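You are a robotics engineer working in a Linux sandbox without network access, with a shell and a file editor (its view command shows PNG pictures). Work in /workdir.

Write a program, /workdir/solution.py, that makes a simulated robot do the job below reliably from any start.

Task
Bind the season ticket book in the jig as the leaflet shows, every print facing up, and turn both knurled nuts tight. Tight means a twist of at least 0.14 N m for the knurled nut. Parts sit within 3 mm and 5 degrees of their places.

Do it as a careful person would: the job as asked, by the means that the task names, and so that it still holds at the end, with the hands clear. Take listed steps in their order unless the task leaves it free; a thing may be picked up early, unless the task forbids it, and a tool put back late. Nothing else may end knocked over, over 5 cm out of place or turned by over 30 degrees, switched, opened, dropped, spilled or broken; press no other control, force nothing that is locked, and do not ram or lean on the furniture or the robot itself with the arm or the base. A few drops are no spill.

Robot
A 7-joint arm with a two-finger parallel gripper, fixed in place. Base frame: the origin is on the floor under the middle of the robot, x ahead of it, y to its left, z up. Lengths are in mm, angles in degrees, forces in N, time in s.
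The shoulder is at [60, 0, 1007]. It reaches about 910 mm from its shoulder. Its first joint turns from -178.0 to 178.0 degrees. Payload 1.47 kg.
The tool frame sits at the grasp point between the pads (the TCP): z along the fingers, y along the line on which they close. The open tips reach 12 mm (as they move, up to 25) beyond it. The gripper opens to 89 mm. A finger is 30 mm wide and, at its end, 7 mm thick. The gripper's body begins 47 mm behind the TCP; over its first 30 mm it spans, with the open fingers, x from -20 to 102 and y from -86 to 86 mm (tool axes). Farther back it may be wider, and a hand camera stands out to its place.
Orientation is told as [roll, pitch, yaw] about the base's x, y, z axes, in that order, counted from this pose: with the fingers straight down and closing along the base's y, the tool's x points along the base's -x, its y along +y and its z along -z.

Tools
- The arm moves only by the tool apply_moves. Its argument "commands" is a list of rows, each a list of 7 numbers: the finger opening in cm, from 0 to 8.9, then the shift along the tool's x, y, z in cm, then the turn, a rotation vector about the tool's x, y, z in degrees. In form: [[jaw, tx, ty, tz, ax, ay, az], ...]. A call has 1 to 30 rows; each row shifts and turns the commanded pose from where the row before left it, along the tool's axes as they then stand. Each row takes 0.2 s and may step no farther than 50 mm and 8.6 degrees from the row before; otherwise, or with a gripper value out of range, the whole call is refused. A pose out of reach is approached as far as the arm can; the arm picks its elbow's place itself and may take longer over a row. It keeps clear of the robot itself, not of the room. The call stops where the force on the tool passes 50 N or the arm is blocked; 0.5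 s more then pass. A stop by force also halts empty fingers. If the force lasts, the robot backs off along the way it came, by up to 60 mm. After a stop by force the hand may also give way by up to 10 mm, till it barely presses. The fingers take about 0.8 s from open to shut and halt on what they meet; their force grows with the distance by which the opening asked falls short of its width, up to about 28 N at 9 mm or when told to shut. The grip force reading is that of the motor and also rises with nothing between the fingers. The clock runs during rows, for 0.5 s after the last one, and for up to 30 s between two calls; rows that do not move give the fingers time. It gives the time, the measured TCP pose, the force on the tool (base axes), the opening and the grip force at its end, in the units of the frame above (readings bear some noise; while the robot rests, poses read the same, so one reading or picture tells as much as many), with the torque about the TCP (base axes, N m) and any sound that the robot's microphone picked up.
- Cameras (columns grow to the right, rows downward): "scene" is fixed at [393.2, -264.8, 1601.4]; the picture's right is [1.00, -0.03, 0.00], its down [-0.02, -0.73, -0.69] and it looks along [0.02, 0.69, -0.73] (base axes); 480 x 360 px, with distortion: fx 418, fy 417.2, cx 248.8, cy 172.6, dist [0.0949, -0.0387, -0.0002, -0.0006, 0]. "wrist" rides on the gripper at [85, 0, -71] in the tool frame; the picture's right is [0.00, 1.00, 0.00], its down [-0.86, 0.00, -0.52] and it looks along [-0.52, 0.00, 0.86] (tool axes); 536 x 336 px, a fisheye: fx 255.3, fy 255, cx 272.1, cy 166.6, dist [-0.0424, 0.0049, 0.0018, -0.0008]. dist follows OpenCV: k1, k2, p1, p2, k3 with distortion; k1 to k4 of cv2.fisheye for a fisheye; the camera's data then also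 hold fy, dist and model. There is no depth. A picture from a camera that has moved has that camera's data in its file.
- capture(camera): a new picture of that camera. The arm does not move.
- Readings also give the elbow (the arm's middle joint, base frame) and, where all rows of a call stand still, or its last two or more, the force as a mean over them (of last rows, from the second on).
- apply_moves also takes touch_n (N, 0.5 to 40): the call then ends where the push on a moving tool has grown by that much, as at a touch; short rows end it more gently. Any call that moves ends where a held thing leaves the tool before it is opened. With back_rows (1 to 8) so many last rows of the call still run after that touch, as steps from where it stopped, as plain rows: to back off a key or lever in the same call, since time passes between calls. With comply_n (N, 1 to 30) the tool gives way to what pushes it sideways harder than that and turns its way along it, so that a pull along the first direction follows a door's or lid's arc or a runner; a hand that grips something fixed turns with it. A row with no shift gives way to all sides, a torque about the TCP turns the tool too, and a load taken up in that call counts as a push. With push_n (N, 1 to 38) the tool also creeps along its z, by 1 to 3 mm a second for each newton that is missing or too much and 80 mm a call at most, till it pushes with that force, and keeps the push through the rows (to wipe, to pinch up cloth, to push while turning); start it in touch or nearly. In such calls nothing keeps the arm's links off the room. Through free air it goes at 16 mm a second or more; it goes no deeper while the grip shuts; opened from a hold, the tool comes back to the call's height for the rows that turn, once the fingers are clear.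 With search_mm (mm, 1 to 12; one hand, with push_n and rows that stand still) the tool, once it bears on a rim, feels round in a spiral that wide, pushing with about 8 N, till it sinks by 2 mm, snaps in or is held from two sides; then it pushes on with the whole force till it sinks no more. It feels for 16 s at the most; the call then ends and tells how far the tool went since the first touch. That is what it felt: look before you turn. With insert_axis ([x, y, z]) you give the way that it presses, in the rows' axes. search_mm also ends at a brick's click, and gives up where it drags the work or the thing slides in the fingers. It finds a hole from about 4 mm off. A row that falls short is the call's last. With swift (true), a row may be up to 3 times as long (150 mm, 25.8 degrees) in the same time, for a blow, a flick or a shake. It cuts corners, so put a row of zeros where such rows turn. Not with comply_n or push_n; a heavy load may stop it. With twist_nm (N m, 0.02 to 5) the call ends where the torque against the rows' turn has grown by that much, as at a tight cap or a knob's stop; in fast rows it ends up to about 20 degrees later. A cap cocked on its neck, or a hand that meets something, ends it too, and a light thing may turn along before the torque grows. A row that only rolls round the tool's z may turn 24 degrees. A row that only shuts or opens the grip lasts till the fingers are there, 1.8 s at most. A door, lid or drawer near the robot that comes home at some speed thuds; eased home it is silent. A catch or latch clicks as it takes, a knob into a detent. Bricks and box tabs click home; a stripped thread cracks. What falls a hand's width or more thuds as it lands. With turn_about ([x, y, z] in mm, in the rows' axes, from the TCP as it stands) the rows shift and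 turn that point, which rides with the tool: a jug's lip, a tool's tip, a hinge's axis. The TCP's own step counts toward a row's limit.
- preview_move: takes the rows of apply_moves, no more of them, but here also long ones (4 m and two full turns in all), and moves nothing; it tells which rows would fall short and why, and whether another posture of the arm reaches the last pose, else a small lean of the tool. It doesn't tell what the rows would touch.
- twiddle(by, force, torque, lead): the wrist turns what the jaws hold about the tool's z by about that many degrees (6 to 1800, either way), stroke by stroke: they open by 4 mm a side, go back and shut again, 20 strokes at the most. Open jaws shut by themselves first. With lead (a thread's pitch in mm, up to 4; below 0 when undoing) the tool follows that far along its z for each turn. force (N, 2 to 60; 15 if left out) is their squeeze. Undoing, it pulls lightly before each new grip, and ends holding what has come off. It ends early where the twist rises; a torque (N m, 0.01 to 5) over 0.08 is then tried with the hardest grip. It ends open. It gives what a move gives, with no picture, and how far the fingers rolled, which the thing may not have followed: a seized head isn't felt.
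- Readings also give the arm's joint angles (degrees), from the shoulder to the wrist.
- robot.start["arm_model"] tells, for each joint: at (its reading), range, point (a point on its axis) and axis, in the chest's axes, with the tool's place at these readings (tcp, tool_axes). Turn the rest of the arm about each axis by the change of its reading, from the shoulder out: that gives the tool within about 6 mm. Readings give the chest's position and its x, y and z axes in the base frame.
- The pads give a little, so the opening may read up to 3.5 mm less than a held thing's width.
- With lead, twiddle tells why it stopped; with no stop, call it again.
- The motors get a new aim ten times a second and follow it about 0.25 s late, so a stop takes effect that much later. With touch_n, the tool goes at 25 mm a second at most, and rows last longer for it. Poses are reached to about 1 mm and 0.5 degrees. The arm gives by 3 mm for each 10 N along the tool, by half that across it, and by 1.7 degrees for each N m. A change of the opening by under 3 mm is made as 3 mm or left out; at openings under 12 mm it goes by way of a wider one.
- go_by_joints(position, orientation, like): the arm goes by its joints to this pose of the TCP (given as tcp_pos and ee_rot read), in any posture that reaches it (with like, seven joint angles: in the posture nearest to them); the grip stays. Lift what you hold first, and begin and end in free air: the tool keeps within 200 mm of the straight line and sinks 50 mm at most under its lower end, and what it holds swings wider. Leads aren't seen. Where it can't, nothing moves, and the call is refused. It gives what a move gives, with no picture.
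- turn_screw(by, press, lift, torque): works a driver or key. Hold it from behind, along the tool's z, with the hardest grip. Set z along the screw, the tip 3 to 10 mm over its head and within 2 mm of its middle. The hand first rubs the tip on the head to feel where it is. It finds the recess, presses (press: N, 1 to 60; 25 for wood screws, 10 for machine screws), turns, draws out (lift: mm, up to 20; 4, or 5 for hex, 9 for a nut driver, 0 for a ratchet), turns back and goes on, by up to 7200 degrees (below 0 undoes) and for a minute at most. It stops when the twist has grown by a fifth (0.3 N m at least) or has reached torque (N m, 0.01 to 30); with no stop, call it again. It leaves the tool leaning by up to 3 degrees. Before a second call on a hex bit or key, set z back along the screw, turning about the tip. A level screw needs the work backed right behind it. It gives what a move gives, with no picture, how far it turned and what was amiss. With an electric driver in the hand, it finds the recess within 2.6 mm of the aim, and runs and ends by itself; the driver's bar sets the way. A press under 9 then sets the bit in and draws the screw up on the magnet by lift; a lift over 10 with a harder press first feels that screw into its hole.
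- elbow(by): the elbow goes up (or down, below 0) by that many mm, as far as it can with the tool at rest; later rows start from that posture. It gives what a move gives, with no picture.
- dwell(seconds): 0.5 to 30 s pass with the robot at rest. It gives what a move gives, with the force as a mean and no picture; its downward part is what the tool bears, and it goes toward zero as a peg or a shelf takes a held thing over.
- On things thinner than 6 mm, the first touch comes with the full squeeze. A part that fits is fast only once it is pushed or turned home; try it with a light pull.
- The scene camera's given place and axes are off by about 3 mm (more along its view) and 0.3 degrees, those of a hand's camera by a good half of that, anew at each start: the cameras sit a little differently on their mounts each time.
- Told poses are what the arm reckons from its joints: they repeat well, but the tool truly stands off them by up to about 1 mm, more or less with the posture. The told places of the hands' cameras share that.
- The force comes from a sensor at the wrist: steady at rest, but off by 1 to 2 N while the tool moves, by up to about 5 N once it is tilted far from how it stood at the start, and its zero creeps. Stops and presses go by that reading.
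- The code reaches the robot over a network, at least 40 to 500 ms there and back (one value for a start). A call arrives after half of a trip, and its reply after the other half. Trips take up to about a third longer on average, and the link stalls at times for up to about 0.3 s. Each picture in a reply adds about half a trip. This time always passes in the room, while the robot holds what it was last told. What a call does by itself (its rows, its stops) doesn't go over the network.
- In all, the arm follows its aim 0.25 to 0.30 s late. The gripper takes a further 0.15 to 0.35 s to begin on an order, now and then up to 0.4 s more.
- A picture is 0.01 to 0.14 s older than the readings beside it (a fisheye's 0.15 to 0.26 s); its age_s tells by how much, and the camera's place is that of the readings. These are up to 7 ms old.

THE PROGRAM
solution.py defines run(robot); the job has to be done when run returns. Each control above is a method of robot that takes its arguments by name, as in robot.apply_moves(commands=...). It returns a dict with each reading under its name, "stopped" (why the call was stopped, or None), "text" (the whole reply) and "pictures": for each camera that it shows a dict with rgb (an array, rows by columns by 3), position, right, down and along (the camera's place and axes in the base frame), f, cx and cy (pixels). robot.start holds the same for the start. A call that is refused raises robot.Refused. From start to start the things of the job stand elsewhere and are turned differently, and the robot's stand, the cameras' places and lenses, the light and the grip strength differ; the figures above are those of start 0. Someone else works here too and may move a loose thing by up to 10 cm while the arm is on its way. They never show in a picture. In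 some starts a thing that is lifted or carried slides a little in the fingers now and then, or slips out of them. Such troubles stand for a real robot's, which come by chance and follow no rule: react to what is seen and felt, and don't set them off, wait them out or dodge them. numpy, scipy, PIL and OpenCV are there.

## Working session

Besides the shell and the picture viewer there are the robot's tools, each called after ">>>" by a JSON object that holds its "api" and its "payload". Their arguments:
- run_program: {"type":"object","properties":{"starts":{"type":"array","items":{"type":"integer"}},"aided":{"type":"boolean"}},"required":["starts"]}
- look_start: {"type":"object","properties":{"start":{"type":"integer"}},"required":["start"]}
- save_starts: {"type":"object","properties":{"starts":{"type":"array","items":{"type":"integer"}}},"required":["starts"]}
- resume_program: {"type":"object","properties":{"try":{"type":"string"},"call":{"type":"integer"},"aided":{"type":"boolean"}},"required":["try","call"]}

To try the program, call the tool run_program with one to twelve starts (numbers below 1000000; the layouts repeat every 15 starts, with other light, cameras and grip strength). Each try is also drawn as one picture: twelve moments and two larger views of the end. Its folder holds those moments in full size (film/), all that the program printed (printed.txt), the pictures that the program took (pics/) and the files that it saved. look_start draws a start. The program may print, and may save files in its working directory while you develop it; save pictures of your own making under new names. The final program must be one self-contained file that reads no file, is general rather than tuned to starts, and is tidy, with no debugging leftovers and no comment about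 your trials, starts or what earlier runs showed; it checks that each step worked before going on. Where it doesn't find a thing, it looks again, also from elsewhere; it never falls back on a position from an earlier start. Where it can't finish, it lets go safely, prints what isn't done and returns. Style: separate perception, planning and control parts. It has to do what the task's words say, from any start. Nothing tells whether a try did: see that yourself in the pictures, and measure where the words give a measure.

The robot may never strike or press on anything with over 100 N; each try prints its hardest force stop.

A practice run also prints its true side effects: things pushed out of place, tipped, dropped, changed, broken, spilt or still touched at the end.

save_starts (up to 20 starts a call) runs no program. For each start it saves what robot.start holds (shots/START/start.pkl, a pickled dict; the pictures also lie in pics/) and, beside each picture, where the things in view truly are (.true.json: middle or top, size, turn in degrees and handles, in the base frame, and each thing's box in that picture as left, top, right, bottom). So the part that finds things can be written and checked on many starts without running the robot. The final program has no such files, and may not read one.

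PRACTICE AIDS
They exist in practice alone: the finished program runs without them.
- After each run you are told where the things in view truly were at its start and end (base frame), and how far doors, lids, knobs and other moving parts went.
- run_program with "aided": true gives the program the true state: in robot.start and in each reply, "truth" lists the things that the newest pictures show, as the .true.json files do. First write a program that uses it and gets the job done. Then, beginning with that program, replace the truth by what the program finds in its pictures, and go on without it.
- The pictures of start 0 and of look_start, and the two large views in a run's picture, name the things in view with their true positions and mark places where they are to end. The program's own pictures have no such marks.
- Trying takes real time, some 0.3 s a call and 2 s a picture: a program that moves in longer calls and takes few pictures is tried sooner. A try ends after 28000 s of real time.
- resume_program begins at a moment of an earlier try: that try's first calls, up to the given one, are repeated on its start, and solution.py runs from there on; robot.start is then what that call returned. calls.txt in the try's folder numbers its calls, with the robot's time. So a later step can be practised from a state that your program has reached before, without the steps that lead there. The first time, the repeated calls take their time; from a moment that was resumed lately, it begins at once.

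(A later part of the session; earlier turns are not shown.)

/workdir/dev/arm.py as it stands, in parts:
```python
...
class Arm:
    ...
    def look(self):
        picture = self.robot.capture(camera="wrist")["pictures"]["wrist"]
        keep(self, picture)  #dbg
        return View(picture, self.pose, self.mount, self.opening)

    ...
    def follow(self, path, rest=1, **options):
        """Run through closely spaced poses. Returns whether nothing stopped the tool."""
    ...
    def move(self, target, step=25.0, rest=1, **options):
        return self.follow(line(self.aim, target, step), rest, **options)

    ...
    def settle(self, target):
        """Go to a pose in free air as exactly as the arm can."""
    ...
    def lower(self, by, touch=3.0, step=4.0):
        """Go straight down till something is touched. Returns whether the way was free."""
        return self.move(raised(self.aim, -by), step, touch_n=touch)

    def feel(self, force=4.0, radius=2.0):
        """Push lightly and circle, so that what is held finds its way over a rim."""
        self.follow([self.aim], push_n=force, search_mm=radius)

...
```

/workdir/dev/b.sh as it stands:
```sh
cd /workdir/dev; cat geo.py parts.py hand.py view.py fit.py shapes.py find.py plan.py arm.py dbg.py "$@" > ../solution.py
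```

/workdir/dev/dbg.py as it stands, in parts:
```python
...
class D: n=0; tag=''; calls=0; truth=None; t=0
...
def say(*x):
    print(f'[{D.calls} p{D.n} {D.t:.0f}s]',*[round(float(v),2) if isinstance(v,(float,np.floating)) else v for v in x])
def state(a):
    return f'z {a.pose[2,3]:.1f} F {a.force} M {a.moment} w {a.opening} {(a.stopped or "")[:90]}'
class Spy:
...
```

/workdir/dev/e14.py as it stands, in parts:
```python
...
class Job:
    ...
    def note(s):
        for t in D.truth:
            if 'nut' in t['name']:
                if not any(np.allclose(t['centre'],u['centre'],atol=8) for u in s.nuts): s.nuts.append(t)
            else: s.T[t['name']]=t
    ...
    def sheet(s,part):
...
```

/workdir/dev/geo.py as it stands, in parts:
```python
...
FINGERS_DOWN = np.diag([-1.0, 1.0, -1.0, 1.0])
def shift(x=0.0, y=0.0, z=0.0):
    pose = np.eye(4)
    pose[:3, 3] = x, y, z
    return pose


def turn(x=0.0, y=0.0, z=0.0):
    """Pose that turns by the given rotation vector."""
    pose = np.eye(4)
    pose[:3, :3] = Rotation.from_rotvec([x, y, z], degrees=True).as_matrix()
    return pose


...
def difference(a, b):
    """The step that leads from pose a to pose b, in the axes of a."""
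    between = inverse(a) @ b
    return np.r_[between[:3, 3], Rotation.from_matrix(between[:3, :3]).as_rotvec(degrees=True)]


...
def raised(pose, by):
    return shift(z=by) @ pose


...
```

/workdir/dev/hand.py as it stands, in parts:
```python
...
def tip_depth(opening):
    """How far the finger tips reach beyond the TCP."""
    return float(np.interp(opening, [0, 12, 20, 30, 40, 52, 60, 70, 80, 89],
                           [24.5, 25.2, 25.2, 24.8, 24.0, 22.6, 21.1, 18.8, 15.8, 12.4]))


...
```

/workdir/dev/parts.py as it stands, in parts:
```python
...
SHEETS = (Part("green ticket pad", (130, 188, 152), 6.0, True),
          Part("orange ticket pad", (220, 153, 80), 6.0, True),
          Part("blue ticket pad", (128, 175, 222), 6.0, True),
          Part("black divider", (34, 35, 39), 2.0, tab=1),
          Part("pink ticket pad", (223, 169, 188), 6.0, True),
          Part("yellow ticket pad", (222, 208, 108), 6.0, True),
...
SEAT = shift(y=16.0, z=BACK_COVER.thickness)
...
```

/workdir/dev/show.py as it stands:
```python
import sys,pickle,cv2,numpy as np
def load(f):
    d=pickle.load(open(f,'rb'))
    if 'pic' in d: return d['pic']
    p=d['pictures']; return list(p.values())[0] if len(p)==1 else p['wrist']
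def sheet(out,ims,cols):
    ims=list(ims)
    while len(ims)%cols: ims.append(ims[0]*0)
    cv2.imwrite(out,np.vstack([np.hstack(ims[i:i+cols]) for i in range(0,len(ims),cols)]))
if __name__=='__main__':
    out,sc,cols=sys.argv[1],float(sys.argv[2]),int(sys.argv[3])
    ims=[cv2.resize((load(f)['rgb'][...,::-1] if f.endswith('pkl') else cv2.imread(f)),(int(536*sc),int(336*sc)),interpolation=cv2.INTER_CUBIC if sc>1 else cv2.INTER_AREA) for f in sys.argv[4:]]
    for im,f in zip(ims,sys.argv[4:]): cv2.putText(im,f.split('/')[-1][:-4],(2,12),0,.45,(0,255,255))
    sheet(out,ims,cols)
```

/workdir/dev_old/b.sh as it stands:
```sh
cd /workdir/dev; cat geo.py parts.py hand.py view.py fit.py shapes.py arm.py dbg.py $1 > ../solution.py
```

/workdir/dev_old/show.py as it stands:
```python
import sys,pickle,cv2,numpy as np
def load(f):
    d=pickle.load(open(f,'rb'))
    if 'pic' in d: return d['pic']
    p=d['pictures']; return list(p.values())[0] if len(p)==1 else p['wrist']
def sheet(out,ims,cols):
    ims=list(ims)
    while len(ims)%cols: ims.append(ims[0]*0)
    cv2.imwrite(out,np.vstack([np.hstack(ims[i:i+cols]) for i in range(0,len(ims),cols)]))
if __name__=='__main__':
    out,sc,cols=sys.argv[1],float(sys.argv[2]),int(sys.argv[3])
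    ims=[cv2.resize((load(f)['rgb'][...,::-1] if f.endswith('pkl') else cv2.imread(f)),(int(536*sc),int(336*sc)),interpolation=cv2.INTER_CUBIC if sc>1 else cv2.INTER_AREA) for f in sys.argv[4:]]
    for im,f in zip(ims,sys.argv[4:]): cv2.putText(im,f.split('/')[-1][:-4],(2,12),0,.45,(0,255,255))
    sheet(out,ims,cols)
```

>>> {"api": "run_program", "payload": {"starts": [1,4], "aided": true}}

```text
start 1: the program crashed; ended at 256 s after 164 calls; force stops 0; side effects: none; picture: runs/022_start1/film.png
truly, at the start (base frame, mm): back cover middle [228.0, 526.0, 785.0], turned -36.0 degrees; green ticket pad middle [530.0, 242.0, 758.0], turned -46.0 degrees; orange ticket pad middle [39.0, 555.0, 758.0], turned -36.0 degrees; blue ticket pad middle [710.0, 179.0, 758.0], turned -46.0 degrees; black divider middle [582.0, 56.0, 756.0], turned -46.0 degrees; pink ticket pad middle [141.0, 696.0, 758.0], turned -36.0 degrees; yellow ticket pad middle [467.0, 181.0, 758.0], turned -46.0 degrees; purple ticket pad middle [178.0, 455.0, 758.0], turned -36.0 degrees; white divider middle [88.0, 622.0, 756.0], turned -36.0 degrees; front cover middle [647.0, 119.0, 756.0], turned -46.0 degrees; binding strap middle [279.0, 597.0, 756.0], turned -36.0 degrees; knurled nut middle [336.0, 297.0, 745.0], turned 147.0 degrees; knurled nut middle [313.0, 333.0, 745.0], turned -130.0 degrees; ribbed board middle [589.0, 180.0, 747.0], turned -46.0 degrees
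truly, at the end (base frame, mm): green ticket pad middle [396.0, 396.0, 759.0], turned -45.0 degrees; orange ticket pad middle [396.0, 396.0, 765.0], turned -45.0 degrees; blue ticket pad middle [395.0, 396.0, 771.0], turned -45.0 degrees; black divider middle [393.0, 393.0, 775.0], turned -44.0 degrees; pink ticket pad middle [396.0, 395.0, 779.0], turned -45.0 degrees; yellow ticket pad middle [396.0, 395.0, 785.0], turned -45.0 degrees; purple ticket pad middle [178.0, 455.0, 758.0], turned -36.0 degrees; white divider middle [88.0, 622.0, 756.0], turned -36.0 degrees; front cover middle [647.0, 119.0, 756.0], turned -46.0 degrees; binding strap middle [279.0, 597.0, 756.0], turned -36.0 degrees; knurled nut middle [336.0, 297.0, 745.0], turned 147.0 degrees; knurled nut middle [313.0, 333.0, 745.0], turned -130.0 degrees; ribbed board middle [159.0, 576.0, 747.0], turned -36.0 degrees; ticket book leaflet middle [386.0, 731.0, 873.0], turned -43.0 degrees
truly, parts that move: teal box right side turns from 90 (shut) to 0 (open) degrees: 0 at the start, 0 to 0 on the way, 0 at the end; teal box right lid wing turns from 90 (shut) to 0 (open) degrees: 0 at the start, 0 to 0 on the way, 0 at the end
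-0.    0.42] 0.65
[115 p28 185s] pink ticket pad seen [-0.34 -0.11 -0.49  0.28  0.24  0.11] 1.0 direct True
[121 p28 194s]   grip z 771.1 F [ 0.2  0.  -0.2] M [-0.01  0.02  0.01] w 52.0 
[123 p29 196s]   held [ 0.2   0.03 -0.07 -0.15  0.07 -0.29] 0.88 52.0
[125 p30 200s]   held [ 0.05  0.07 -0.05  0.03 -0.04 -0.05] 0.88 52.0
[125 p30 200s]   posts [ 0.65 -0.27 -0.32  0.   -0.    0.28] 0.9
[130 p30 208s]   lower: gap 6.17 below tips 30.33 [-0.   -0.17] z 797.5 F [0.4 0.2 0.3] M [-0.01  0.04  0.02] w 52.0 stopped in row 10: the force on the tool changed by as much as was asked; the commanded po
[133 p31 211s]   placed [-0.01 -0.48  0.35 -0.62  0.2  -0.29] 0.97
[133 p31 211s]   posts [ 0.24 -0.56 -0.7   0.   -0.   -0.08] 0.75
[135 p32 215s] yellow ticket pad seen [-0.62  0.23 -0.22  0.43  0.23 -0.34] 1.0 direct True
[141 p32 224s]   grip z 771.8 F [-0.1  0.1 -0.2] M [ 0.01 -0.03  0.  ] w 52.0 
[143 p33 226s]   held [-0.15 -0.47  0.16  0.25 -0.   -0.29] 0.95 52.0
[145 p34 229s]   held [ 0.13 -0.05 -0.06 -0.21 -0.06 -0.04] 1.0 52.0
[145 p34 229s]   posts [ 0.3  -0.18 -0.4   0.   -0.    0.25] 0.8
[150 p34 237s]   lower: gap 5.42 below tips 25.08 [ 0.35 -0.59] z 802.9 F [-0.1 -0.1  0.1] M [ 0.03 -0.01  0.  ] w 52.0 stopped in row 10: the force on the tool changed by as much as was asked; the commanded po
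[153 p35 240s]   placed [-0.51 -0.51  1.46  0.49 -0.17 -0.1 ] 1.0
[153 p35 240s]   posts [ 0.23 -0.22 -0.34  0.   -0.    0.05] 0.75
[155 p36 243s] purple ticket pad seen [-1.14  0.01 -0.51  1.19  0.18  0.13] 1.0 direct True
[161 p36 252s]   grip z 771.3 F [ 0.1  0.3 -0.3] M [-0.05  0.01  0.  ] w 52.0 
[163 p37 254s]   held [-0.11  0.12  0.56  0.37  0.05  0.04] 0.97 52.0
Traceback (most recent call last):
  File "solution.py", line 765, in run
    for part in SHEETS: j.sheet(part)
                        ~~~~~~~^^^^^^
  File "solution.py", line 749, in sheet
    a.travel(s.posts@shift(y=-35)@over@inverse(H)); H,v=s.held(part,H); s.posts=s.see_posts(v)
    ~~~~~~~~^^^^^^^^^^^^^^^^^^^^^^^^^^^^^^^^^^^^^^
  File "solution.py", line 634, in travel
    raise Trouble("the arm was stopped on its way: " + self.stopped)
<run_path>.Trouble: the arm was stopped on its way: stopped in row 3: the held thing left the tool; the commanded pose is now the measured one

start 4: the program crashed; ended at 354 s after 180 calls; force stops 0; side effects: none; picture: runs/022_start4/film.png
truly, at the start (base frame, mm): back cover middle [210.0, 616.0, 785.0], turned -61.0 degrees; green ticket pad middle [535.0, 324.0, 758.0], turned -45.0 degrees; orange ticket pad middle [51.0, 722.0, 758.0], turned -61.0 degrees; blue ticket pad middle [717.0, 266.0, 758.0], turned -45.0 degrees; black divider middle [593.0, 140.0, 756.0], turned -45.0 degrees; pink ticket pad middle [203.0, 807.0, 758.0], turned -61.0 degrees; yellow ticket pad middle [474.0, 262.0, 758.0], turned -45.0 degrees; purple ticket pad middle [134.0, 573.0, 758.0], turned -61.0 degrees; white divider middle [124.0, 762.0, 756.0], turned -61.0 degrees; front cover middle [656.0, 204.0, 756.0], turned -45.0 degrees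; binding strap middle [286.0, 658.0, 756.0], turned -61.0 degrees; knurled nut middle [333.0, 515.0, 745.0], turned 107.0 degrees; knurled nut middle [292.0, 467.0, 745.0], turned 155.0 degrees; ribbed board middle [596.0, 264.0, 747.0], turned -45.0 degrees
truly, at the end (base frame, mm): back cover middle [431.0, 502.0, 782.0], turned -45.0 degrees; green ticket pad middle [431.0, 502.0, 759.0], turned -45.0 degrees; orange ticket pad middle [432.0, 501.0, 765.0], turned -45.0 degrees; blue ticket pad middle [432.0, 502.0, 771.0], turned -45.0 degrees; black divider middle [429.0, 499.0, 775.0], turned -45.0 degrees; pink ticket pad middle [432.0, 502.0, 779.0], turned -45.0 degrees; yellow ticket pad middle [431.0, 502.0, 785.0], turned -46.0 degrees; purple ticket pad middle [134.0, 572.0, 758.0], turned -61.0 degrees; white divider middle [124.0, 762.0, 756.0], turned -61.0 degrees; front cover middle [656.0, 204.0, 756.0], turned -45.0 degrees; binding strap middle [286.0, 658.0, 756.0], turned -61.0 degrees; knurled nut middle [333.0, 515.0, 745.0], turned 107.0 degrees; knurled nut middle [292.0, 467.0, 745.0], turned 155.0 degrees; ribbed board middle [168.0, 690.0, 747.0], turned -61.0 degrees; ticket book leaflet middle [418.0, 838.0, 873.0], turned -45.0 degrees
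truly, parts that move: teal box right lid wing turns from 90 (shut) to 0 (open) degrees: 0 at the start, 0 to 0 on the way, 0 at the end
0.1  0.01] w 52.0 
[140 p31 280s]   held [ 0.68  0.48  0.25 -0.12  0.39  0.02] 1.0 52.0
[142 p32 284s]   held [ 0.    0.02 -0.01 -0.01 -0.04 -0.02] 1.0 52.0
[142 p32 284s]   posts [ 1.33  0.67 -0.32  0.   -0.   -0.14] 0.9
[147 p32 294s]   lower: gap 6.15 below tips 30.35 [ 0.26 -0.15] z 798.3 F [ 0.5 -0.6 -0.2] M [0.06 0.12 0.  ] w 52.0 stopped in row 11: the force on the tool changed by as much as was asked; the commanded po
[150 p33 298s]   placed [ 0.32 -0.01  1.25 -0.43  0.33 -0.32] 1.0
[150 p33 298s]   posts [ 1.34  0.63 -1.26  0.   -0.   -0.25] 0.85
[152 p34 302s] yellow ticket pad seen [-1.64 -0.12 -0.17  0.18  0.44  0.14] 1.0 direct True
[158 p34 313s]   grip z 771.6 F [ 0.5 -0.1  0. ] M [0.03 0.08 0.  ] w 52.0 
[160 p35 315s]   held [ 0.72  0.06  1.06 -0.14  0.34 -0.16] 1.0 52.0
[162 p36 319s]   held [ 0.03 -0.02 -0.06 -0.03 -0.04 -0.05] 1.0 52.0
[162 p36 319s]   posts [ 1.39  0.8  -0.41  0.   -0.   -0.19] 0.9
[167 p36 328s]   lower: gap 19.76 below tips 10.74 [0.52 0.65] z 816.1 F [0.1 0.1 0. ] M [-0.01  0.07  0.01] w 52.0 stopped in row 6: the force on the tool changed by as much as was asked; the commanded pos
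[168 p36 333s]   feel: gap 6.67 [-0.58 -0.26] z 803.2 F [ 0.7 -0.1  0.2] M [0.03 0.07 0.  ] w 52.0 stopped in row 2: it sank and bears again, or is held from two sides; the commanded pose i
[171 p37 336s]   placed [-0.68 -0.79  0.7  -0.17  0.38 -0.44] 1.0
[171 p37 336s]   posts [ 0.74 -0.07 -0.15  0.   -0.   -0.05] 0.9
[173 p38 340s] purple ticket pad seen [-1.44 -1.56 -0.16  0.42  0.34  0.08] 1.0 direct True
[177 p38 349s]   grip z 772.4 F [ 0.2 -0.7  2.6] M [0.   0.05 0.  ] w 52.0 
[179 p39 351s]   held [0.44 0.19 0.35 0.01 0.22 0.04] 1.0 52.0
Traceback (most recent call last):
  File "solution.py", line 765, in run
    for part in SHEETS: j.sheet(part)
                        ~~~~~~~^^^^^^
  File "solution.py", line 749, in sheet
    a.travel(s.posts@shift(y=-35)@over@inverse(H)); H,v=s.held(part,H); s.posts=s.see_posts(v)
    ~~~~~~~~^^^^^^^^^^^^^^^^^^^^^^^^^^^^^^^^^^^^^^
  File "solution.py", line 634, in travel
    raise Trouble("the arm was stopped on its way: " + self.stopped)
<run_path>.Trouble: the arm was stopped on its way: stopped in row 5: the held thing left the tool; the commanded pose is now the measured one
```

View /workdir/runs/022_start1/film.png

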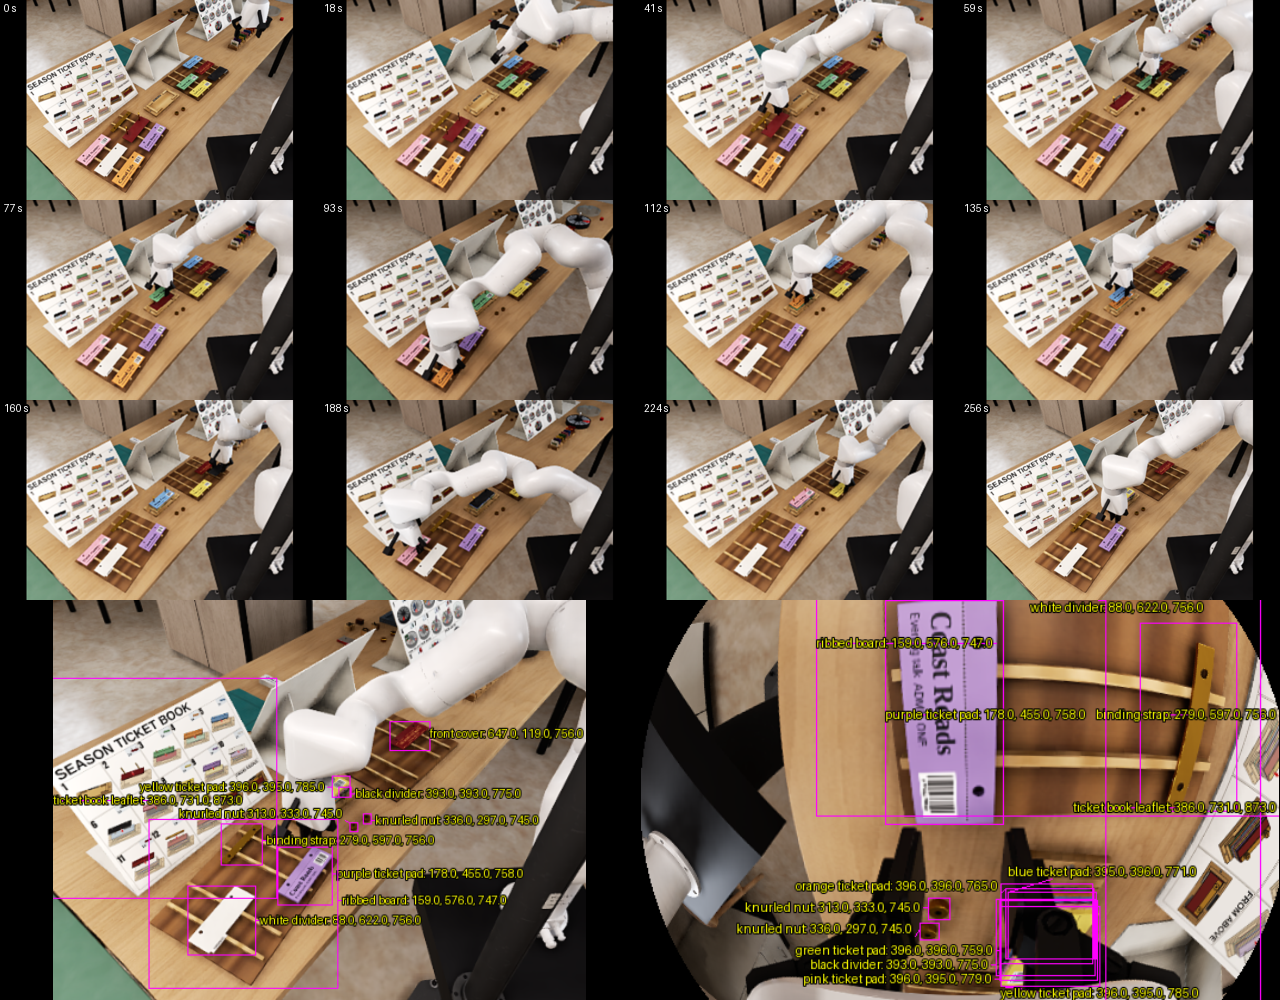

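```bash
cd /workdir; cut -c1-150 runs/022_start1/printed.txt | head -60; tail -5 runs/022_start1/calls.txt | cut -c1-600; cut -c1-150 runs/022_start4/printed.txt | head -60
```

```text
[15 p7 28s] jig [395.44 396.46 752.47] -45.25 0.85
[17 p8 31s] back cover seen [-0.24  0.05 -1.93 -0.8   0.14 -0.04] 0.84 direct True
[21 p8 39s]   grip z 804.8 F [-0.2 -0.1 -0.1] M [ 0.03 -0.03  0.01] w 6.0 
[23 p9 40s]   held [-1.01  0.02  0.84 -0.65  0.23 -0.31] 0.8 6.0
[25 p10 44s]   held [ 1.8  -0.46 -1.62  0.07 -0.07  0.05] 0.96 6.0
[30 p10 51s]   cover at [ 1.48  0.15 -1.52  0.02 -0.24 -0.15] z 802.8 F [ 0.6 -0.2  0.4] M [-0.1  -0.07 -0.02] w 6.0 stopped in row 10: the force on t
[33 p11 54s]   seated [ 1.67  0.14 -2.58 -0.33 -1.45  0.03] 0.68
[35 p12 57s] green ticket pad seen [-0.4  -0.53 -0.42  0.36  0.14 -0.4 ] 1.0 direct True
[41 p12 67s]   grip z 771.7 F [ 0.1  0.1 -0.3] M [0.01 0.03 0.  ] w 52.0 
[43 p13 68s]   held [-0.3   0.38  0.4   0.34 -0.11  0.2 ] 0.92 52.0
[45 p14 72s]   held [ 0.17  0.09  0.07 -0.04  0.06  0.03] 0.87 52.0
[45 p14 72s]   posts [ 0.92 -0.48 -0.18  0.   -0.    0.36] 0.6
[50 p14 81s]   lower: gap 5.93 below tips 50.57 [-0.37  0.45] z 777.4 F [-0.1 -0.2  0.5] M [0.   0.01 0.01] w 52.0 stopped in row 17: the force on the
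[53 p15 84s]   placed [-0.63  0.18  1.56  1.34  0.15 -0.05] 1.0
[53 p15 84s]   posts [ 0.21 -0.48 -0.63  0.   -0.   -0.47] 0.6
[55 p16 88s] orange ticket pad seen [-0.03 -0.26 -0.6   0.24  0.01  0.09] 1.0 direct True
[61 p16 97s]   grip z 771.3 F [-0.2  0.3 -0.1] M [-0.03 -0.03  0.01] w 52.0 
[63 p17 99s]   held [ 0.01 -0.75  0.19  0.07  0.03 -0.31] 1.0 52.0
[65 p18 103s]   held [ 0.08  0.02  0.01 -0.52 -0.05 -0.06] 0.92 52.0
[65 p18 103s]   posts [ 0.16 -0.18 -0.24  0.   -0.    0.22] 0.9
[70 p18 112s]   lower: gap 5.73 below tips 44.77 [0.13 0.08] z 783.1 F [ 0.1 -0.4  0.7] M [0.08 0.   0.01] w 52.0 stopped in row 14: the force on the 
[73 p19 115s]   placed [ 0.26 -0.11  0.47  0.79  0.02 -0.59] 0.83
[73 p19 115s]   posts [ 0.09 -0.08 -0.58  0.   -0.   -0.34] 0.7
[75 p20 119s] blue ticket pad seen [-0.6   0.24 -0.37  0.8   0.25 -0.39] 1.0 direct True
[80 p20 127s]   grip z 771.8 F [-0.1  0.   2.4] M [0.01 0.02 0.  ] w 52.0 
[82 p21 129s]   held [-0.09 -0.13 -0.34  0.32  0.21 -0.12] 0.97 52.0
[84 p22 133s]   held [ 0.16  0.13 -0.   -0.21 -0.23  0.09] 0.89 52.0
[84 p22 133s]   posts [ 0.24 -0.01 -0.25  0.   -0.    0.14] 0.8
[89 p22 141s]   lower: gap 5.04 below tips 39.46 [-0.65 -0.02] z 789.3 F [ 0.1 -0.2 -0.1] M [ 0.09 -0.02  0.  ] w 52.0 stopped in row 13: the force on
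[92 p23 144s]   placed [-0.34 -0.25  0.16 -0.44  0.16  0.07] 1.0
[92 p23 144s]   posts [ 0.18 -0.18 -0.64  0.   -0.   -0.31] 0.75
[94 p24 149s] black divider seen [-0.54  0.6  -1.    0.13  0.3  -0.3 ] 0.92 direct True
[100 p24 158s]   grip z 771.1 F [-0.1  0.  -0.1] M [ 0.   -0.01  0.01] w 52.0 
[102 p25 160s]   held [ 0.66  0.45 -0.5  -0.57  0.09 -0.39] 0.86 52.0
[104 p26 164s]   held [-0.38  0.   -4.28  0.5  -0.16  0.26] 0.95 52.0
[104 p26 164s]   posts [ 0.28 -0.08 -0.28  0.   -0.    0.18] 0.8
[109 p26 171s]   lower: gap 26.09 below tips 12.41 [-0.58  0.46] z 820.6 F [-0.6  0.   0.2] M [-0.05 -0.08 -0.02] w 52.0 stopped in row 7: the force o
[110 p26 178s]   feel: gap 0.06 [ 0.31 -0.67] z 794.8 F [-0.4 -0.5  1.4] M [0.01 0.   0.01] w 52.0 stopped in row 2: it sank and bears again, or is he
[113 p27 181s]   placed [-1.58 -0.4   1.58 -0.04 -0.35  0.29] 0.88
[113 p27 181s]   posts [-0.51 -0.77 -0.63  0.   -0.    0.42] 0.65
[115 p28 185s] pink ticket pad seen [-0.34 -0.11 -0.49  0.28  0.24  0.11] 1.0 direct True
[121 p28 194s]   grip z 771.1 F [ 0.2  0.  -0.2] M [-0.01  0.02  0.01] w 52.0 
[123 p29 196s]   held [ 0.2   0.03 -0.07 -0.15  0.07 -0.29] 0.88 52.0
[125 p30 200s]   held [ 0.05  0.07 -0.05  0.03 -0.04 -0.05] 0.88 52.0
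[125 p30 200s]   posts [ 0.65 -0.27 -0.32  0.   -0.    0.28] 0.9
[130 p30 208s]   lower: gap 6.17 below tips 30.33 [-0.   -0.17] z 797.5 F [0.4 0.2 0.3] M [-0.01  0.04  0.02] w 52.0 stopped in row 10: the force on t
[133 p31 211s]   placed [-0.01 -0.48  0.35 -0.62  0.2  -0.29] 0.97
[133 p31 211s]   posts [ 0.24 -0.56 -0.7   0.   -0.   -0.08] 0.75
[135 p32 215s] yellow ticket pad seen [-0.62  0.23 -0.22  0.43  0.23 -0.34] 1.0 direct True
[141 p32 224s]   grip z 771.8 F [-0.1  0.1 -0.2] M [ 0.01 -0.03  0.  ] w 52.0 
[143 p33 226s]   held [-0.15 -0.47  0.16  0.25 -0.   -0.29] 0.95 52.0
[145 p34 229s]   held [ 0.13 -0.05 -0.06 -0.21 -0.06 -0.04] 1.0 52.0
[145 p34 229s]   posts [ 0.3  -0.18 -0.4   0.   -0.    0.25] 0.8
[150 p34 237s]   lower: gap 5.42 below tips 25.08 [ 0.35 -0.59] z 802.9 F [-0.1 -0.1  0.1] M [ 0.03 -0.01  0.  ] w 52.0 stopped in row 10: the force o
[153 p35 240s]   placed [-0.51 -0.51  1.46  0.49 -0.17 -0.1 ] 1.0
[153 p35 240s]   posts [ 0.23 -0.22 -0.34  0.   -0.    0.05] 0.75
[155 p36 243s] purple ticket pad seen [-1.14  0.01 -0.51  1.19  0.18  0.13] 1.0 direct True
[161 p36 252s]   grip z 771.3 F [ 0.1  0.3 -0.3] M [-0.05  0.01  0.  ] w 52.0 
[163 p37 254s]   held [-0.11  0.12  0.56  0.37  0.05  0.04] 0.97 52.0
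Traceback (most recent call last):
160 249.8 s apply_moves
161 251.9 s apply_moves
162 253.7 s apply_moves
163 253.8 s capture
164 255.4 s apply_moves
[15 p7 32s] jig [429.18 503.31 752.12] -45.15 0.9
[17 p8 36s] back cover seen [-0.95 -2.07 -0.34 -0.6  -0.09 -0.44] 0.68 direct True
[23 p8 47s]   grip z 807.0 F [0.6 0.  0.6] M [-0.04  0.07  0.02] w 6.0 
[25 p9 49s]   held [-0.82 -0.16  0.66 -0.18  0.92 -0.01] 0.92 6.0
[27 p10 53s]   held [ 0.96 -0.02 -0.39 -0.22 -1.19  0.42] 0.84 6.0
[32 p10 62s]   cover at [-0.11  0.2   5.87 -0.19 -0.07  0.13] z 809.3 F [-0.1 -0.3  0. ] M [ 0.03 -0.03 -0.01] w 6.0 stopped in row 6: the force on th
[35 p11 66s]   seated [ 0.82  0.34 -0.7  -0.45  0.93 -0.  ] 0.77
[37 p12 70s] green ticket pad seen [-1.77 -0.09  0.22  0.13  0.6   0.15] 1.0 direct True
[43 p12 81s]   grip z 772.7 F [ 0.2 -0.1  2.3] M [-0.01  0.08  0.02] w 52.0 
[45 p13 83s]   held [ 0.91 -0.34 -0.16 -0.3   0.35 -0.23] 0.98 52.0
[47 p14 87s]   held [-0.    0.04 -0.03  0.04 -0.06 -0.02] 1.0 52.0
[47 p14 87s]   posts [ 0.94  0.39 -0.07  0.   -0.   -0.03] 0.8
[52 p14 96s]   lower: gap 44.92 below tips 11.58 [0.3  0.08] z 817.4 F [ 0.6  0.4 -0.7] M [-0.04  0.09  0.01] w 52.0 stopped in row 6: the force on th
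[53 p14 117s]   feel: gap 5.28 [ 1.11 -0.81] z 777.7 F [1.6 3.8 2.2] M [0.11 0.08 0.28] w 52.0 
[56 p15 122s]   placed [-0.74 -0.84  1.12  0.3   0.51  0.1 ] 0.97
[56 p15 122s]   posts [ 1.67 -0.56 -0.97  0.   -0.   -0.43] 0.95
[58 p16 127s] orange ticket pad seen [-0.89 -2.22 -0.08 -0.46  0.25  0.16] 1.0 direct True
[64 p16 138s]   grip z 772.3 F [ 0.  -0.2 -0.3] M [0.04 0.   0.  ] w 52.0 
[66 p17 140s]   held [ 0.68 -0.16  0.52  0.2   0.26 -0.07] 1.0 52.0
[68 p18 145s]   held [ 0.06  0.02 -0.12 -0.39 -0.06 -0.09] 0.92 52.0
[68 p18 145s]   posts [ 1.36  0.16 -0.11  0.   -0.    0.1 ] 0.7
[73 p18 156s]   lower: gap 6.8 below tips 43.7 [0.52 0.5 ] z 784.6 F [ 0.9 -0.1  0.4] M [0.03 0.11 0.02] w 52.0 stopped in row 14: the force on the to
[76 p19 159s]   placed [-0.07  0.51  2.02  1.1   0.6  -0.29] 1.0
[76 p19 159s]   posts [ 1.03  0.65 -0.65  0.   -0.   -0.35] 0.85
[78 p20 164s] blue ticket pad seen [-1.81  0.68 -0.03  0.2   0.47  0.14] 0.98 direct True
[84 p20 175s]   grip z 772.0 F [ 0.5 -0.3 -0.1] M [0.04 0.06 0.01] w 52.0 
[86 p21 177s]   held [ 0.6  -0.29  0.09  0.08  0.43 -0.27] 1.0 52.0
[88 p22 182s]   held [ 0.01  0.06 -0.01 -0.18 -0.01 -0.  ] 0.93 52.0
[88 p22 182s]   posts [ 1.18  0.82 -0.15  0.   -0.   -0.22] 0.9
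[93 p22 191s]   lower: gap 33.37 below tips 11.13 [-0.08  0.67] z 817.1 F [ 0.6 -0.7  0.3] M [ 0.12  0.17 -0.01] w 52.0 stopped in row 6: the force on
[94 p22 196s]   feel: gap 5.61 [ 0.35 -0.15] z 789.5 F [ 0.1 -1.   0.9] M [0.06 0.11 0.02] w 52.0 stopped in row 2: it sank and bears again, or is hel
[97 p23 200s]   placed [0.69 0.   0.61 0.43 0.49 0.17] 1.0
[97 p23 200s]   posts [ 1.23  0.45 -0.68  0.   -0.   -0.09] 0.75
[99 p24 205s] black divider seen [-1.81 -0.18 -0.46 -0.06  0.24  0.18] 0.94 direct True
[105 p24 216s]   grip z 771.6 F [ 0.3 -0.2 -0.1] M [0.04 0.04 0.01] w 52.0 
[107 p25 218s]   held [ 0.33  0.1  -0.56 -0.46  0.29 -0.22] 0.97 52.0
[109 p26 223s]   held [-0.32 -0.19  0.31  1.86  0.36  0.06] 0.76 52.0
[109 p26 223s]   posts [ 0.95  0.3  -0.3   0.   -0.    0.06] 1.0
[114 p26 233s]   lower: gap 6.15 below tips 32.35 [ 0.47 -0.03] z 796.5 F [ 0.8 -1.3  0.6] M [0.15 0.14 0.  ] w 52.0 stopped in row 11: the force on t
[117 p27 237s]   placed [ 0.49  0.03  0.78 -0.03  0.   -0.2 ] 1.0
[117 p27 237s]   posts [ 0.45  0.46 -0.69  0.   -0.   -0.44] 0.65
[119 p28 241s] pink ticket pad seen [-1.14 -2.01  0.02 -0.29  0.21  0.18] 1.0 direct False
[125 p28 252s]   grip z 772.5 F [ 0.2 -0.4 -0.2] M [0.07 0.03 0.01] w 52.0 
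[127 p29 254s]   held [ 0.34 -0.04  0.24 -0.57  0.23 -0.18] 1.0 52.0
[129 p29 262s]   laid [-0.12 -1.54  0.69 -0.01 -0.17 -0.08] z 773.4 F [ 0.3 -0.7 -0.8] M [ 0.1   0.05 -0.01] w 52.0 stopped in row 5: the force on the
[132 p30 267s] pink ticket pad seen [-0.39 -1.67 -0.34 -0.28  0.43 -0.1 ] 0.98 direct True
[138 p30 278s]   grip z 772.7 F [ 0.6 -0.4 -0.5] M [0.09 0.1  0.01] w 52.0 
[140 p31 280s]   held [ 0.68  0.48  0.25 -0.12  0.39  0.02] 1.0 52.0
[142 p32 284s]   held [ 0.    0.02 -0.01 -0.01 -0.04 -0.02] 1.0 52.0
[142 p32 284s]   posts [ 1.33  0.67 -0.32  0.   -0.   -0.14] 0.9
[147 p32 294s]   lower: gap 6.15 below tips 30.35 [ 0.26 -0.15] z 798.3 F [ 0.5 -0.6 -0.2] M [0.06 0.12 0.  ] w 52.0 stopped in row 11: the force on t
[150 p33 298s]   placed [ 0.32 -0.01  1.25 -0.43  0.33 -0.32] 1.0
[150 p33 298s]   posts [ 1.34  0.63 -1.26  0.   -0.   -0.25] 0.85
[152 p34 302s] yellow ticket pad seen [-1.64 -0.12 -0.17  0.18  0.44  0.14] 1.0 direct True
[158 p34 313s]   grip z 771.6 F [ 0.5 -0.1  0. ] M [0.03 0.08 0.  ] w 52.0 
[160 p35 315s]   held [ 0.72  0.06  1.06 -0.14  0.34 -0.16] 1.0 52.0
[162 p36 319s]   held [ 0.03 -0.02 -0.06 -0.03 -0.04 -0.05] 1.0 52.0
[162 p36 319s]   posts [ 1.39  0.8  -0.41  0.   -0.   -0.19] 0.9
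[167 p36 328s]   lower: gap 19.76 below tips 10.74 [0.52 0.65] z 816.1 F [0.1 0.1 0. ] M [-0.01  0.07  0.01] w 52.0 stopped in row 6: the force on the
[168 p36 333s]   feel: gap 6.67 [-0.58 -0.26] z 803.2 F [ 0.7 -0.1  0.2] M [0.03 0.07 0.  ] w 52.0 stopped in row 2: it sank and bears again, or is he
```

```bash
cd /workdir/dev; python3 - <<'E'
import pickle,numpy as np
np.save('/workdir/v/M1.npy',pickle.load(open('/workdir/runs/022_start1/037_purple.pkl','rb'))['mount'])
E
cat > e15.py <<'E'
def run(robot):
    robot=Spy(robot); j=Job(robot); a=j.arm; a.mount=np.load('/workdir/v/M1.npy')
    j.jig=shift(395.44,396.46,752)@turn(z=-45.25); j.posts=j.jig@SEAT; j.stack=32.0
    import json
    for c in ('scene','wrist'):
        D.truth=json.load(open(f'/workdir/shots/1/pics/000_{c}.true.json'))['things']; j.note()
    for part in SHEETS[6:]: j.sheet(part)
    print(D.truth)
E
sh b.sh e14.py e15.py
```

```text
(no output)
```

>>> {"api": "resume_program", "payload": {"try": "022_start1", "call": 164, "aided": true}}

```text
start 1: the program ran to its end; ended at 373 s after 80 calls; force stops 0; side effects: none; picture: runs/023_start1/film.png
truly, at the start (base frame, mm): back cover middle [228.0, 526.0, 785.0], turned -36.0 degrees; green ticket pad middle [530.0, 242.0, 758.0], turned -46.0 degrees; orange ticket pad middle [39.0, 555.0, 758.0], turned -36.0 degrees; blue ticket pad middle [710.0, 179.0, 758.0], turned -46.0 degrees; black divider middle [582.0, 56.0, 756.0], turned -46.0 degrees; pink ticket pad middle [141.0, 696.0, 758.0], turned -36.0 degrees; yellow ticket pad middle [467.0, 181.0, 758.0], turned -46.0 degrees; purple ticket pad middle [178.0, 455.0, 758.0], turned -36.0 degrees; white divider middle [88.0, 622.0, 756.0],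 turned -36.0 degrees; front cover middle [647.0, 119.0, 756.0], turned -46.0 degrees; binding strap middle [279.0, 597.0, 756.0], turned -36.0 degrees; knurled nut middle [336.0, 297.0, 745.0], turned 147.0 degrees; knurled nut middle [313.0, 333.0, 745.0], turned -130.0 degrees; ribbed board middle [589.0, 180.0, 747.0], turned -46.0 degrees
truly, at the end (base frame, mm): back cover middle [396.0, 396.0, 782.0], turned -45.0 degrees; green ticket pad middle [396.0, 396.0, 759.0], turned -45.0 degrees; orange ticket pad middle [395.0, 396.0, 765.0], turned -46.0 degrees; blue ticket pad middle [395.0, 396.0, 771.0], turned -45.0 degrees; black divider middle [393.0, 394.0, 775.0], turned -45.0 degrees; pink ticket pad middle [395.0, 396.0, 778.0], turned -45.0 degrees; yellow ticket pad middle [396.0, 396.0, 784.0], turned -45.0 degrees; purple ticket pad middle [396.0, 396.0, 790.0], turned -45.0 degrees; white divider middle [393.0, 394.0, 794.0], turned -45.0 degrees; front cover middle [395.0, 396.0, 797.0], turned -45.0 degrees; binding strap middle [406.0, 408.0, 801.0], turned -45.0 degrees; knurled nut middle [336.0, 297.0, 745.0], turned 147.0 degrees; knurled nut middle [313.0, 333.0, 745.0], turned -130.0 degrees; ribbed board middle [589.0, 180.0, 747.0], turned -46.0 degrees; ribbed board middle [159.0, 576.0, 747.0], turned -36.0 degrees; box leaflet middle [715.0, 397.0, 873.0], turned 135.0 degrees
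truly, parts that move: teal box right front ear turns from 90 (shut) to 0 (open) degrees: -0 at the start, -0 to -0 on the way, -0 at the end; teal box right lid wing turns from 90 (shut) to 0 (open) degrees: 0 at the start, 0 to 0 on the way, 0 at the end; teal box right back ear turns from 90 (shut) to 0 (open) degrees: 0 at the start, 0 to 0 on the way, 0 at the end
nd bears again, or is held from two sides; the commanded pose i
[79 p16 373s]   placed [-0.99 -1.5   5.84 -1.06  4.33 -0.32] 0.92
[79 p16 373s]   posts [-0.16 -0.29 -0.43 -0.    0.   -0.17] 0.75
[{'name': 'back cover', 'centre': [396.0, 396.0, 782.0], 'size': [140.0, 52.0, 60.0], 'yaw': -45.0, 'tilt': 0, 'foot_top_z': [752.0, 811.0]}, {'name': 'green ticket pad', 'centre': [396.0, 396.0, 759.0], 'size': [140.0, 52.0, 6.0], 'yaw': -45.0, 'tilt': 0, 'foot_top_z': [756.0, 762.0]}, {'name': 'orange ticket pad', 'centre': [395.0, 396.0, 765.0], 'size': [140.0, 52.0, 6.0], 'yaw': -46.0, 'tilt': 0, 'foot_top_z': [762.0, 768.0]}, {'name': 'blue ticket pad', 'centre': [395.0, 396.0, 771.0], 'size': [140.0, 52.0, 6.0], 'yaw': -45.0, 'tilt': 0, 'foot_top_z': [768.0, 774.0]}, {'name': 'black divider', 'centre': [393.0, 394.0, 775.0], 'size': [140.0, 59.0, 2.0], 'yaw': -45.0, 'tilt': 0, 'foot_top_z': [774.0, 776.0]}, {'name': 'pink ticket pad', 'centre': [395.0, 396.0, 778.0], 'size': [140.0, 52.0, 6.0], 'yaw': -45.0, 'tilt': 0, 'foot_top_z': [775.0, 781.0]}, {'name': 'yellow ticket pad', 'centre': [396.0, 396.0, 784.0], 'size': [140.0, 52.0, 6.0], 'yaw': -45.0, 'tilt': 0, 'foot_top_z': [781.0, 787.0]}, {'name': 'purple ticket pad', 'centre': [396.0, 396.0, 790.0], 'size': [140.0, 52.0, 6.0], 'yaw': -45.0, 'tilt': 0, 'foot_top_z': [787.0, 793.0]}, {'name': 'white divider', 'centre': [393.0, 394.0, 794.0], 'size': [140.0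, 59.0, 2.0], 'yaw': -45.0, 'tilt': 0, 'foot_top_z': [793.0, 795.0]}, {'name': 'front cover', 'centre': [395.0, 396.0, 797.0], 'size': [140.0, 52.0, 3.0], 'yaw': -45.0, 'tilt': 0, 'foot_top_z': [795.0, 798.0]}, {'name': 'binding strap', 'centre': [406.0, 408.0, 801.0], 'size': [132.0, 18.0, 3.0], 'yaw': -45.0, 'tilt': 0, 'foot_top_z': [800.0, 803.0]}, {'name': 'knurled nut', 'centre': [336.0, 297.0, 745.0], 'size': [20.0, 20.0, 11.0], 'yaw': 147.0, 'tilt': 0, 'foot_top_z': [740.0, 751.0]}, {'name': 'knurled nut', 'centre': [313.0, 333.0, 745.0], 'size': [20.0, 20.0, 11.0], 'yaw': -130.0, 'tilt': 0, 'foot_top_z': [740.0, 751.0]}, {'name': 'ribbed board', 'centre': [589.0, 180.0, 747.0], 'size': [320.0, 250.0, 15.0], 'yaw': -46.0, 'tilt': 0, 'foot_top_z': [740.0, 755.0]}, {'name': 'ribbed board', 'centre': [159.0, 576.0, 747.0], 'size': [320.0, 250.0, 15.0], 'yaw': -36.0, 'tilt': 0, 'foot_top_z': [740.0, 755.0]}, {'name': 'box leaflet', 'centre': [715.0, 397.0, 873.0], 'size': [420.0, 193.0, 265.0], 'yaw': 135.0, 'tilt': 0, 'foot_top_z': [740.0, 1005.0]}]
```

```bash
cd /workdir; cut -c1-170 runs/023_start1/printed.txt | head -40; ls runs/023_start1; tail -12 runs/023_start1/calls.txt; python3 dev/show.py v/a.png 1.4 2 runs/023_start1/01[3-6]*.pkl
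```

```text
[2 p1 258s] purple ticket pad seen [-0.78 -0.25 -0.39  0.51  0.24 -0.06] 1.0 direct True
[5 p1 264s]   grip z 771.8 F [-0.3 -0.5  2.9] M [-0.03  0.    0.01] w 52.0 
[7 p2 266s]   held [-0.06  0.42  0.16  0.39 -0.04 -0.04] 0.9 52.0
[9 p3 269s]   held [ 0.16 -0.05 -0.16 -0.28  0.07 -0.06] 1.0 52.0
[9 p3 269s]   posts [ 1.09 -0.79 -0.09  0.    0.    0.4 ] 0.6
[14 p3 276s]   lower: gap 12.69 below tips 11.81 [0.7  0.26] z 816.9 F [-0.8  0.2  0.4] M [-0.02 -0.1   0.02] w 52.0 stopped in row 6: the force on the tool changed by as
[15 p3 281s]   feel: gap 4.92 [-0.08  1.07] z 809.0 F [-0.1  0.2  0.9] M [ 0.01 -0.05  0.01] w 52.0 stopped in row 2: it sank and bears again, or is held from two sides; 
[18 p4 284s]   placed [-2.4   0.77  0.84  0.09 -0.64 -0.14] 1.0
[18 p4 284s]   posts [ 0.    0.04 -0.73 -0.    0.    0.01] 0.8
[20 p5 288s] white divider seen [-0.62  0.52 -0.97 -0.57  0.03  0.09] 1.0 direct True
[26 p5 297s]   grip z 770.5 F [ 0.4 -0.1 -0.1] M [0.03 0.05 0.01] w 52.0 
[28 p6 299s]   held [-0.24 -0.31  0.3  -0.12  0.18  0.06] 0.95 52.0
[30 p7 303s]   held [ 0.16 -0.01  0.04 -0.01 -0.19 -0.1 ] 0.93 52.0
[30 p7 303s]   posts [ 0.19  0.15 -0.11  0.    0.   -0.06] 0.9
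[35 p7 310s]   lower: gap 5.93 below tips 12.57 [-0.28 -0.02] z 814.9 F [-0.1  0.   0.7] M [ 0.02 -0.01  0.  ] w 52.0 stopped in row 6: the force on the tool changed by a
[38 p8 313s]   placed [-0.23  0.38  0.43  0.29  0.22  0.23] 1.0
[38 p8 313s]   posts [-0.08  0.49 -0.62  0.    0.    0.11] 0.75
[40 p9 317s] front cover seen [ 0.02  0.62 -0.93  0.59  0.03 -0.29] 0.91 direct True
[46 p9 326s]   grip z 770.4 F [-0.2  0.1 -0.1] M [-0.01 -0.04  0.  ] w 52.0 
[48 p10 328s]   held [ 1.64  0.37 -1.58 -0.67  0.11 -0.49] 0.66 52.0
[50 p11 332s]   held [-1.65 -0.27  0.96  0.82  0.63  0.04] 0.71 52.0
[50 p11 332s]   posts [ 0.15 -0.33 -0.14 -0.   -0.    0.18] 0.8
[55 p11 339s]   lower: gap 4.99 below tips 11.51 [-0.01  0.13] z 817.4 F [-0.3 -0.4  0.7] M [ 0.01 -0.02  0.  ] w 52.0 stopped in row 7: the force on the tool changed by 
[58 p12 342s]   placed [ 0.   -0.16 -0.91 -0.07 -0.37 -0.12] 0.9
[58 p12 342s]   posts [-1.04 -0.46 -0.4  -0.   -0.    0.36] 0.65
[60 p13 346s] binding strap seen [ 0.01 -0.15 -1.01  0.29 -0.64  0.17] 0.88 direct True
[66 p13 354s]   grip z 773.0 F [-0.1 -0.4 -0.1] M [ 0.05 -0.01  0.  ] w 17.9 
[68 p14 356s]   held [ 2.16 -0.6  -3.97 -0.87 -2.3   0.14] 0.65 17.9
[70 p15 359s]   held [-0.84  0.06  2.32  1.32  0.95  0.18] 0.68 17.9
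[70 p15 359s]   posts [ 0.12 -0.07 -0.07 -0.   -0.    0.04] 0.9
[75 p15 366s]   lower: gap 11.43 below tips 2.07 [-0.45  0.48] z 830.6 F [-0.2  0.  -1.2] M [ 0.01 -0.04  0.  ] w 17.9 stopped in row 4: the force on the tool changed by 
[76 p15 370s]   feel: gap 3.34 [ 0.46 -0.45] z 822.5 F [ 0.2 -0.1  0.6] M [-0.03 -0.02  0.  ] w 17.9 stopped in row 2: it sank and bears again, or is held from two sides;
[79 p16 373s]   placed [-0.99 -1.5   5.84 -1.06  4.33 -0.32] 0.92
[79 p16 373s]   posts [-0.16 -0.29 -0.43 -0.    0.   -0.17] 0.75
[{'name': 'back cover', 'centre': [396.0, 396.0, 782.0], 'size': [140.0, 52.0, 60.0], 'yaw': -45.0, 'tilt': 0, 'foot_top_z': [752.0, 811.0]}, {'name': 'green ticket pad',
001_purple.pkl
002_purple.pkl
003_purple.pkl
004_purple.pkl
005_white.pkl
006_white.pkl
007_white.pkl
008_white.pkl
009_front.pkl
010_front.pkl
011_front.pkl
012_front.pkl
013_binding.pkl
014_binding.pkl
015_binding.pkl
016_binding.pkl
calls.txt
film
film.png
pics
printed.txt
solution.py
233 356.3 s capture
234 359.4 s apply_moves
235 359.6 s capture
236 361.4 s apply_moves
237 362.5 s apply_moves
238 363.6 s apply_moves
239 364.8 s apply_moves
240 366.2 s apply_moves
241 369.8 s apply_moves
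242 371.3 s apply_moves
243 372.7 s apply_moves
244 372.8 s capture
```

View /workdir/v/a.png

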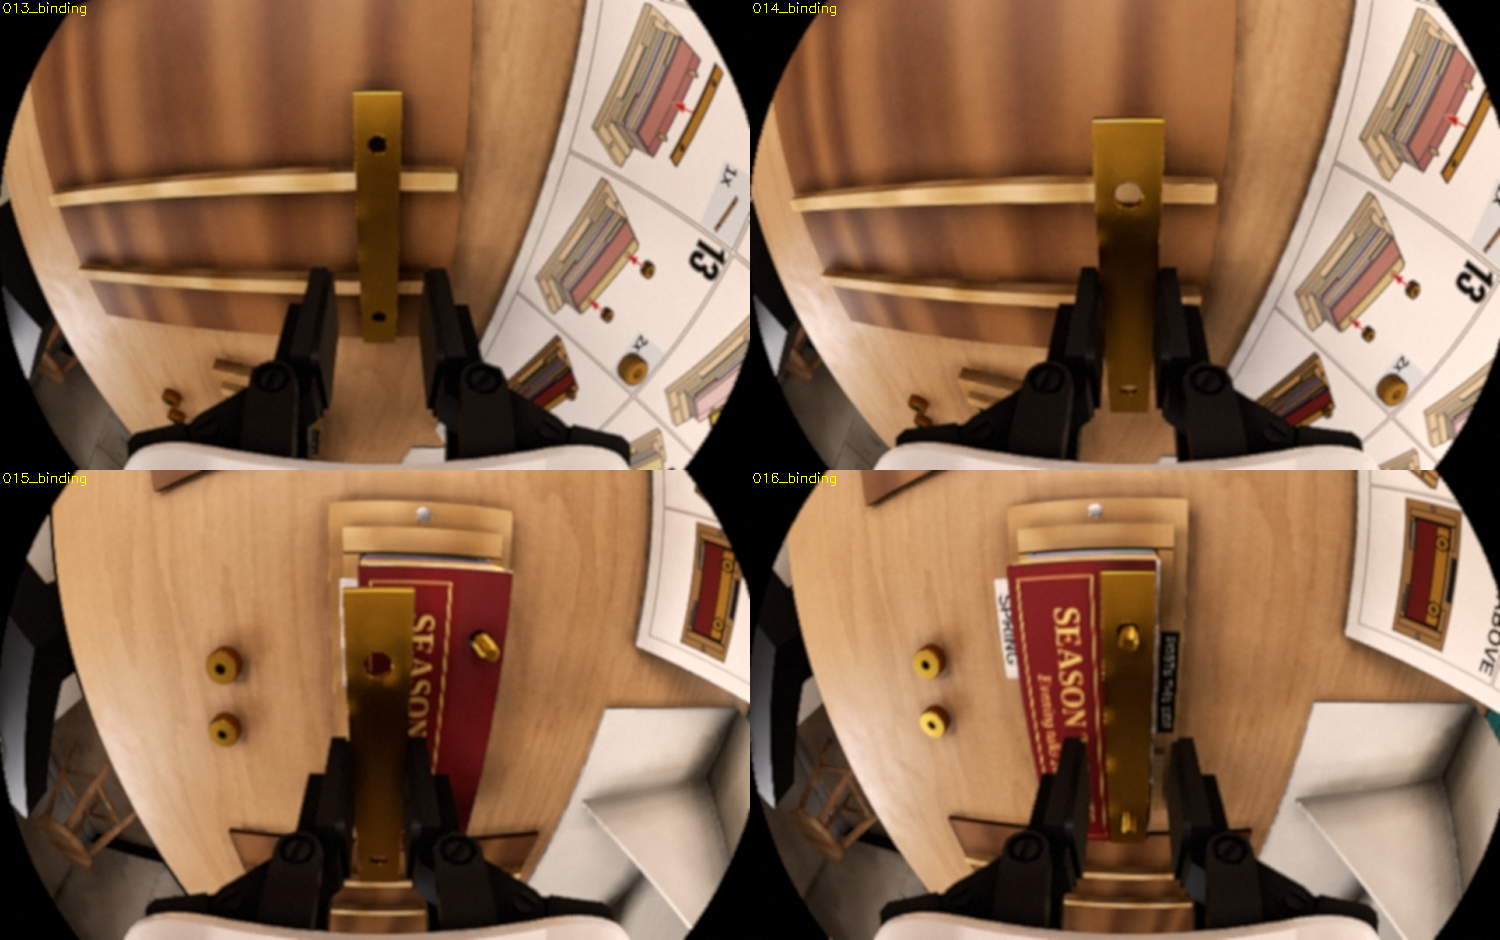

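```bash
cd /workdir/dev; cat > e16.py <<'E'
def tr(n):
    return [(t['centre'],t['foot_top_z'],t['yaw'],t['tilt']) for t in D.truth if n in t['name']]
def run(robot):
    robot=Spy(robot); j=Job(robot); a=j.arm; a.mount=np.load('/workdir/v/M1.npy')
    j.jig=shift(395.44,396.46,752)@turn(z=-45.25); j.posts=j.jig@SEAT; j.stack=46.0
    top=j.posts@shift(z=46)@FINGERS_DOWN@shift(z=-tip_depth(0))
    a.jaw=0; a.move(raised(top,25),rest=6); a.settle(raised(top,8))
    h=lambda:a.pose[2,3]-top[2,3]
    a.lower(10,step=2); say('touch',h(),state(a))
    o=a.aim
    a.follow([o],rest=5,push_n=5); say('push5',h(),state(a))
    a.follow([o],rest=5,push_n=12); say('push12',h(),state(a))
    a.move(raised(top,6)); a.lower(10,step=2); say('touch',h(),state(a)); 
    a.feel(4,2); say('feel',h(),difference(top,a.pose),state(a))
    a.move(raised(top,6)); a.lower(10,step=2); say('touch',h(),state(a)); 
    a.move(raised(top,30)); a.look(); say(tr('strap'))
E
sh b.sh e14.py e16.py
```

```text
(no output)
```

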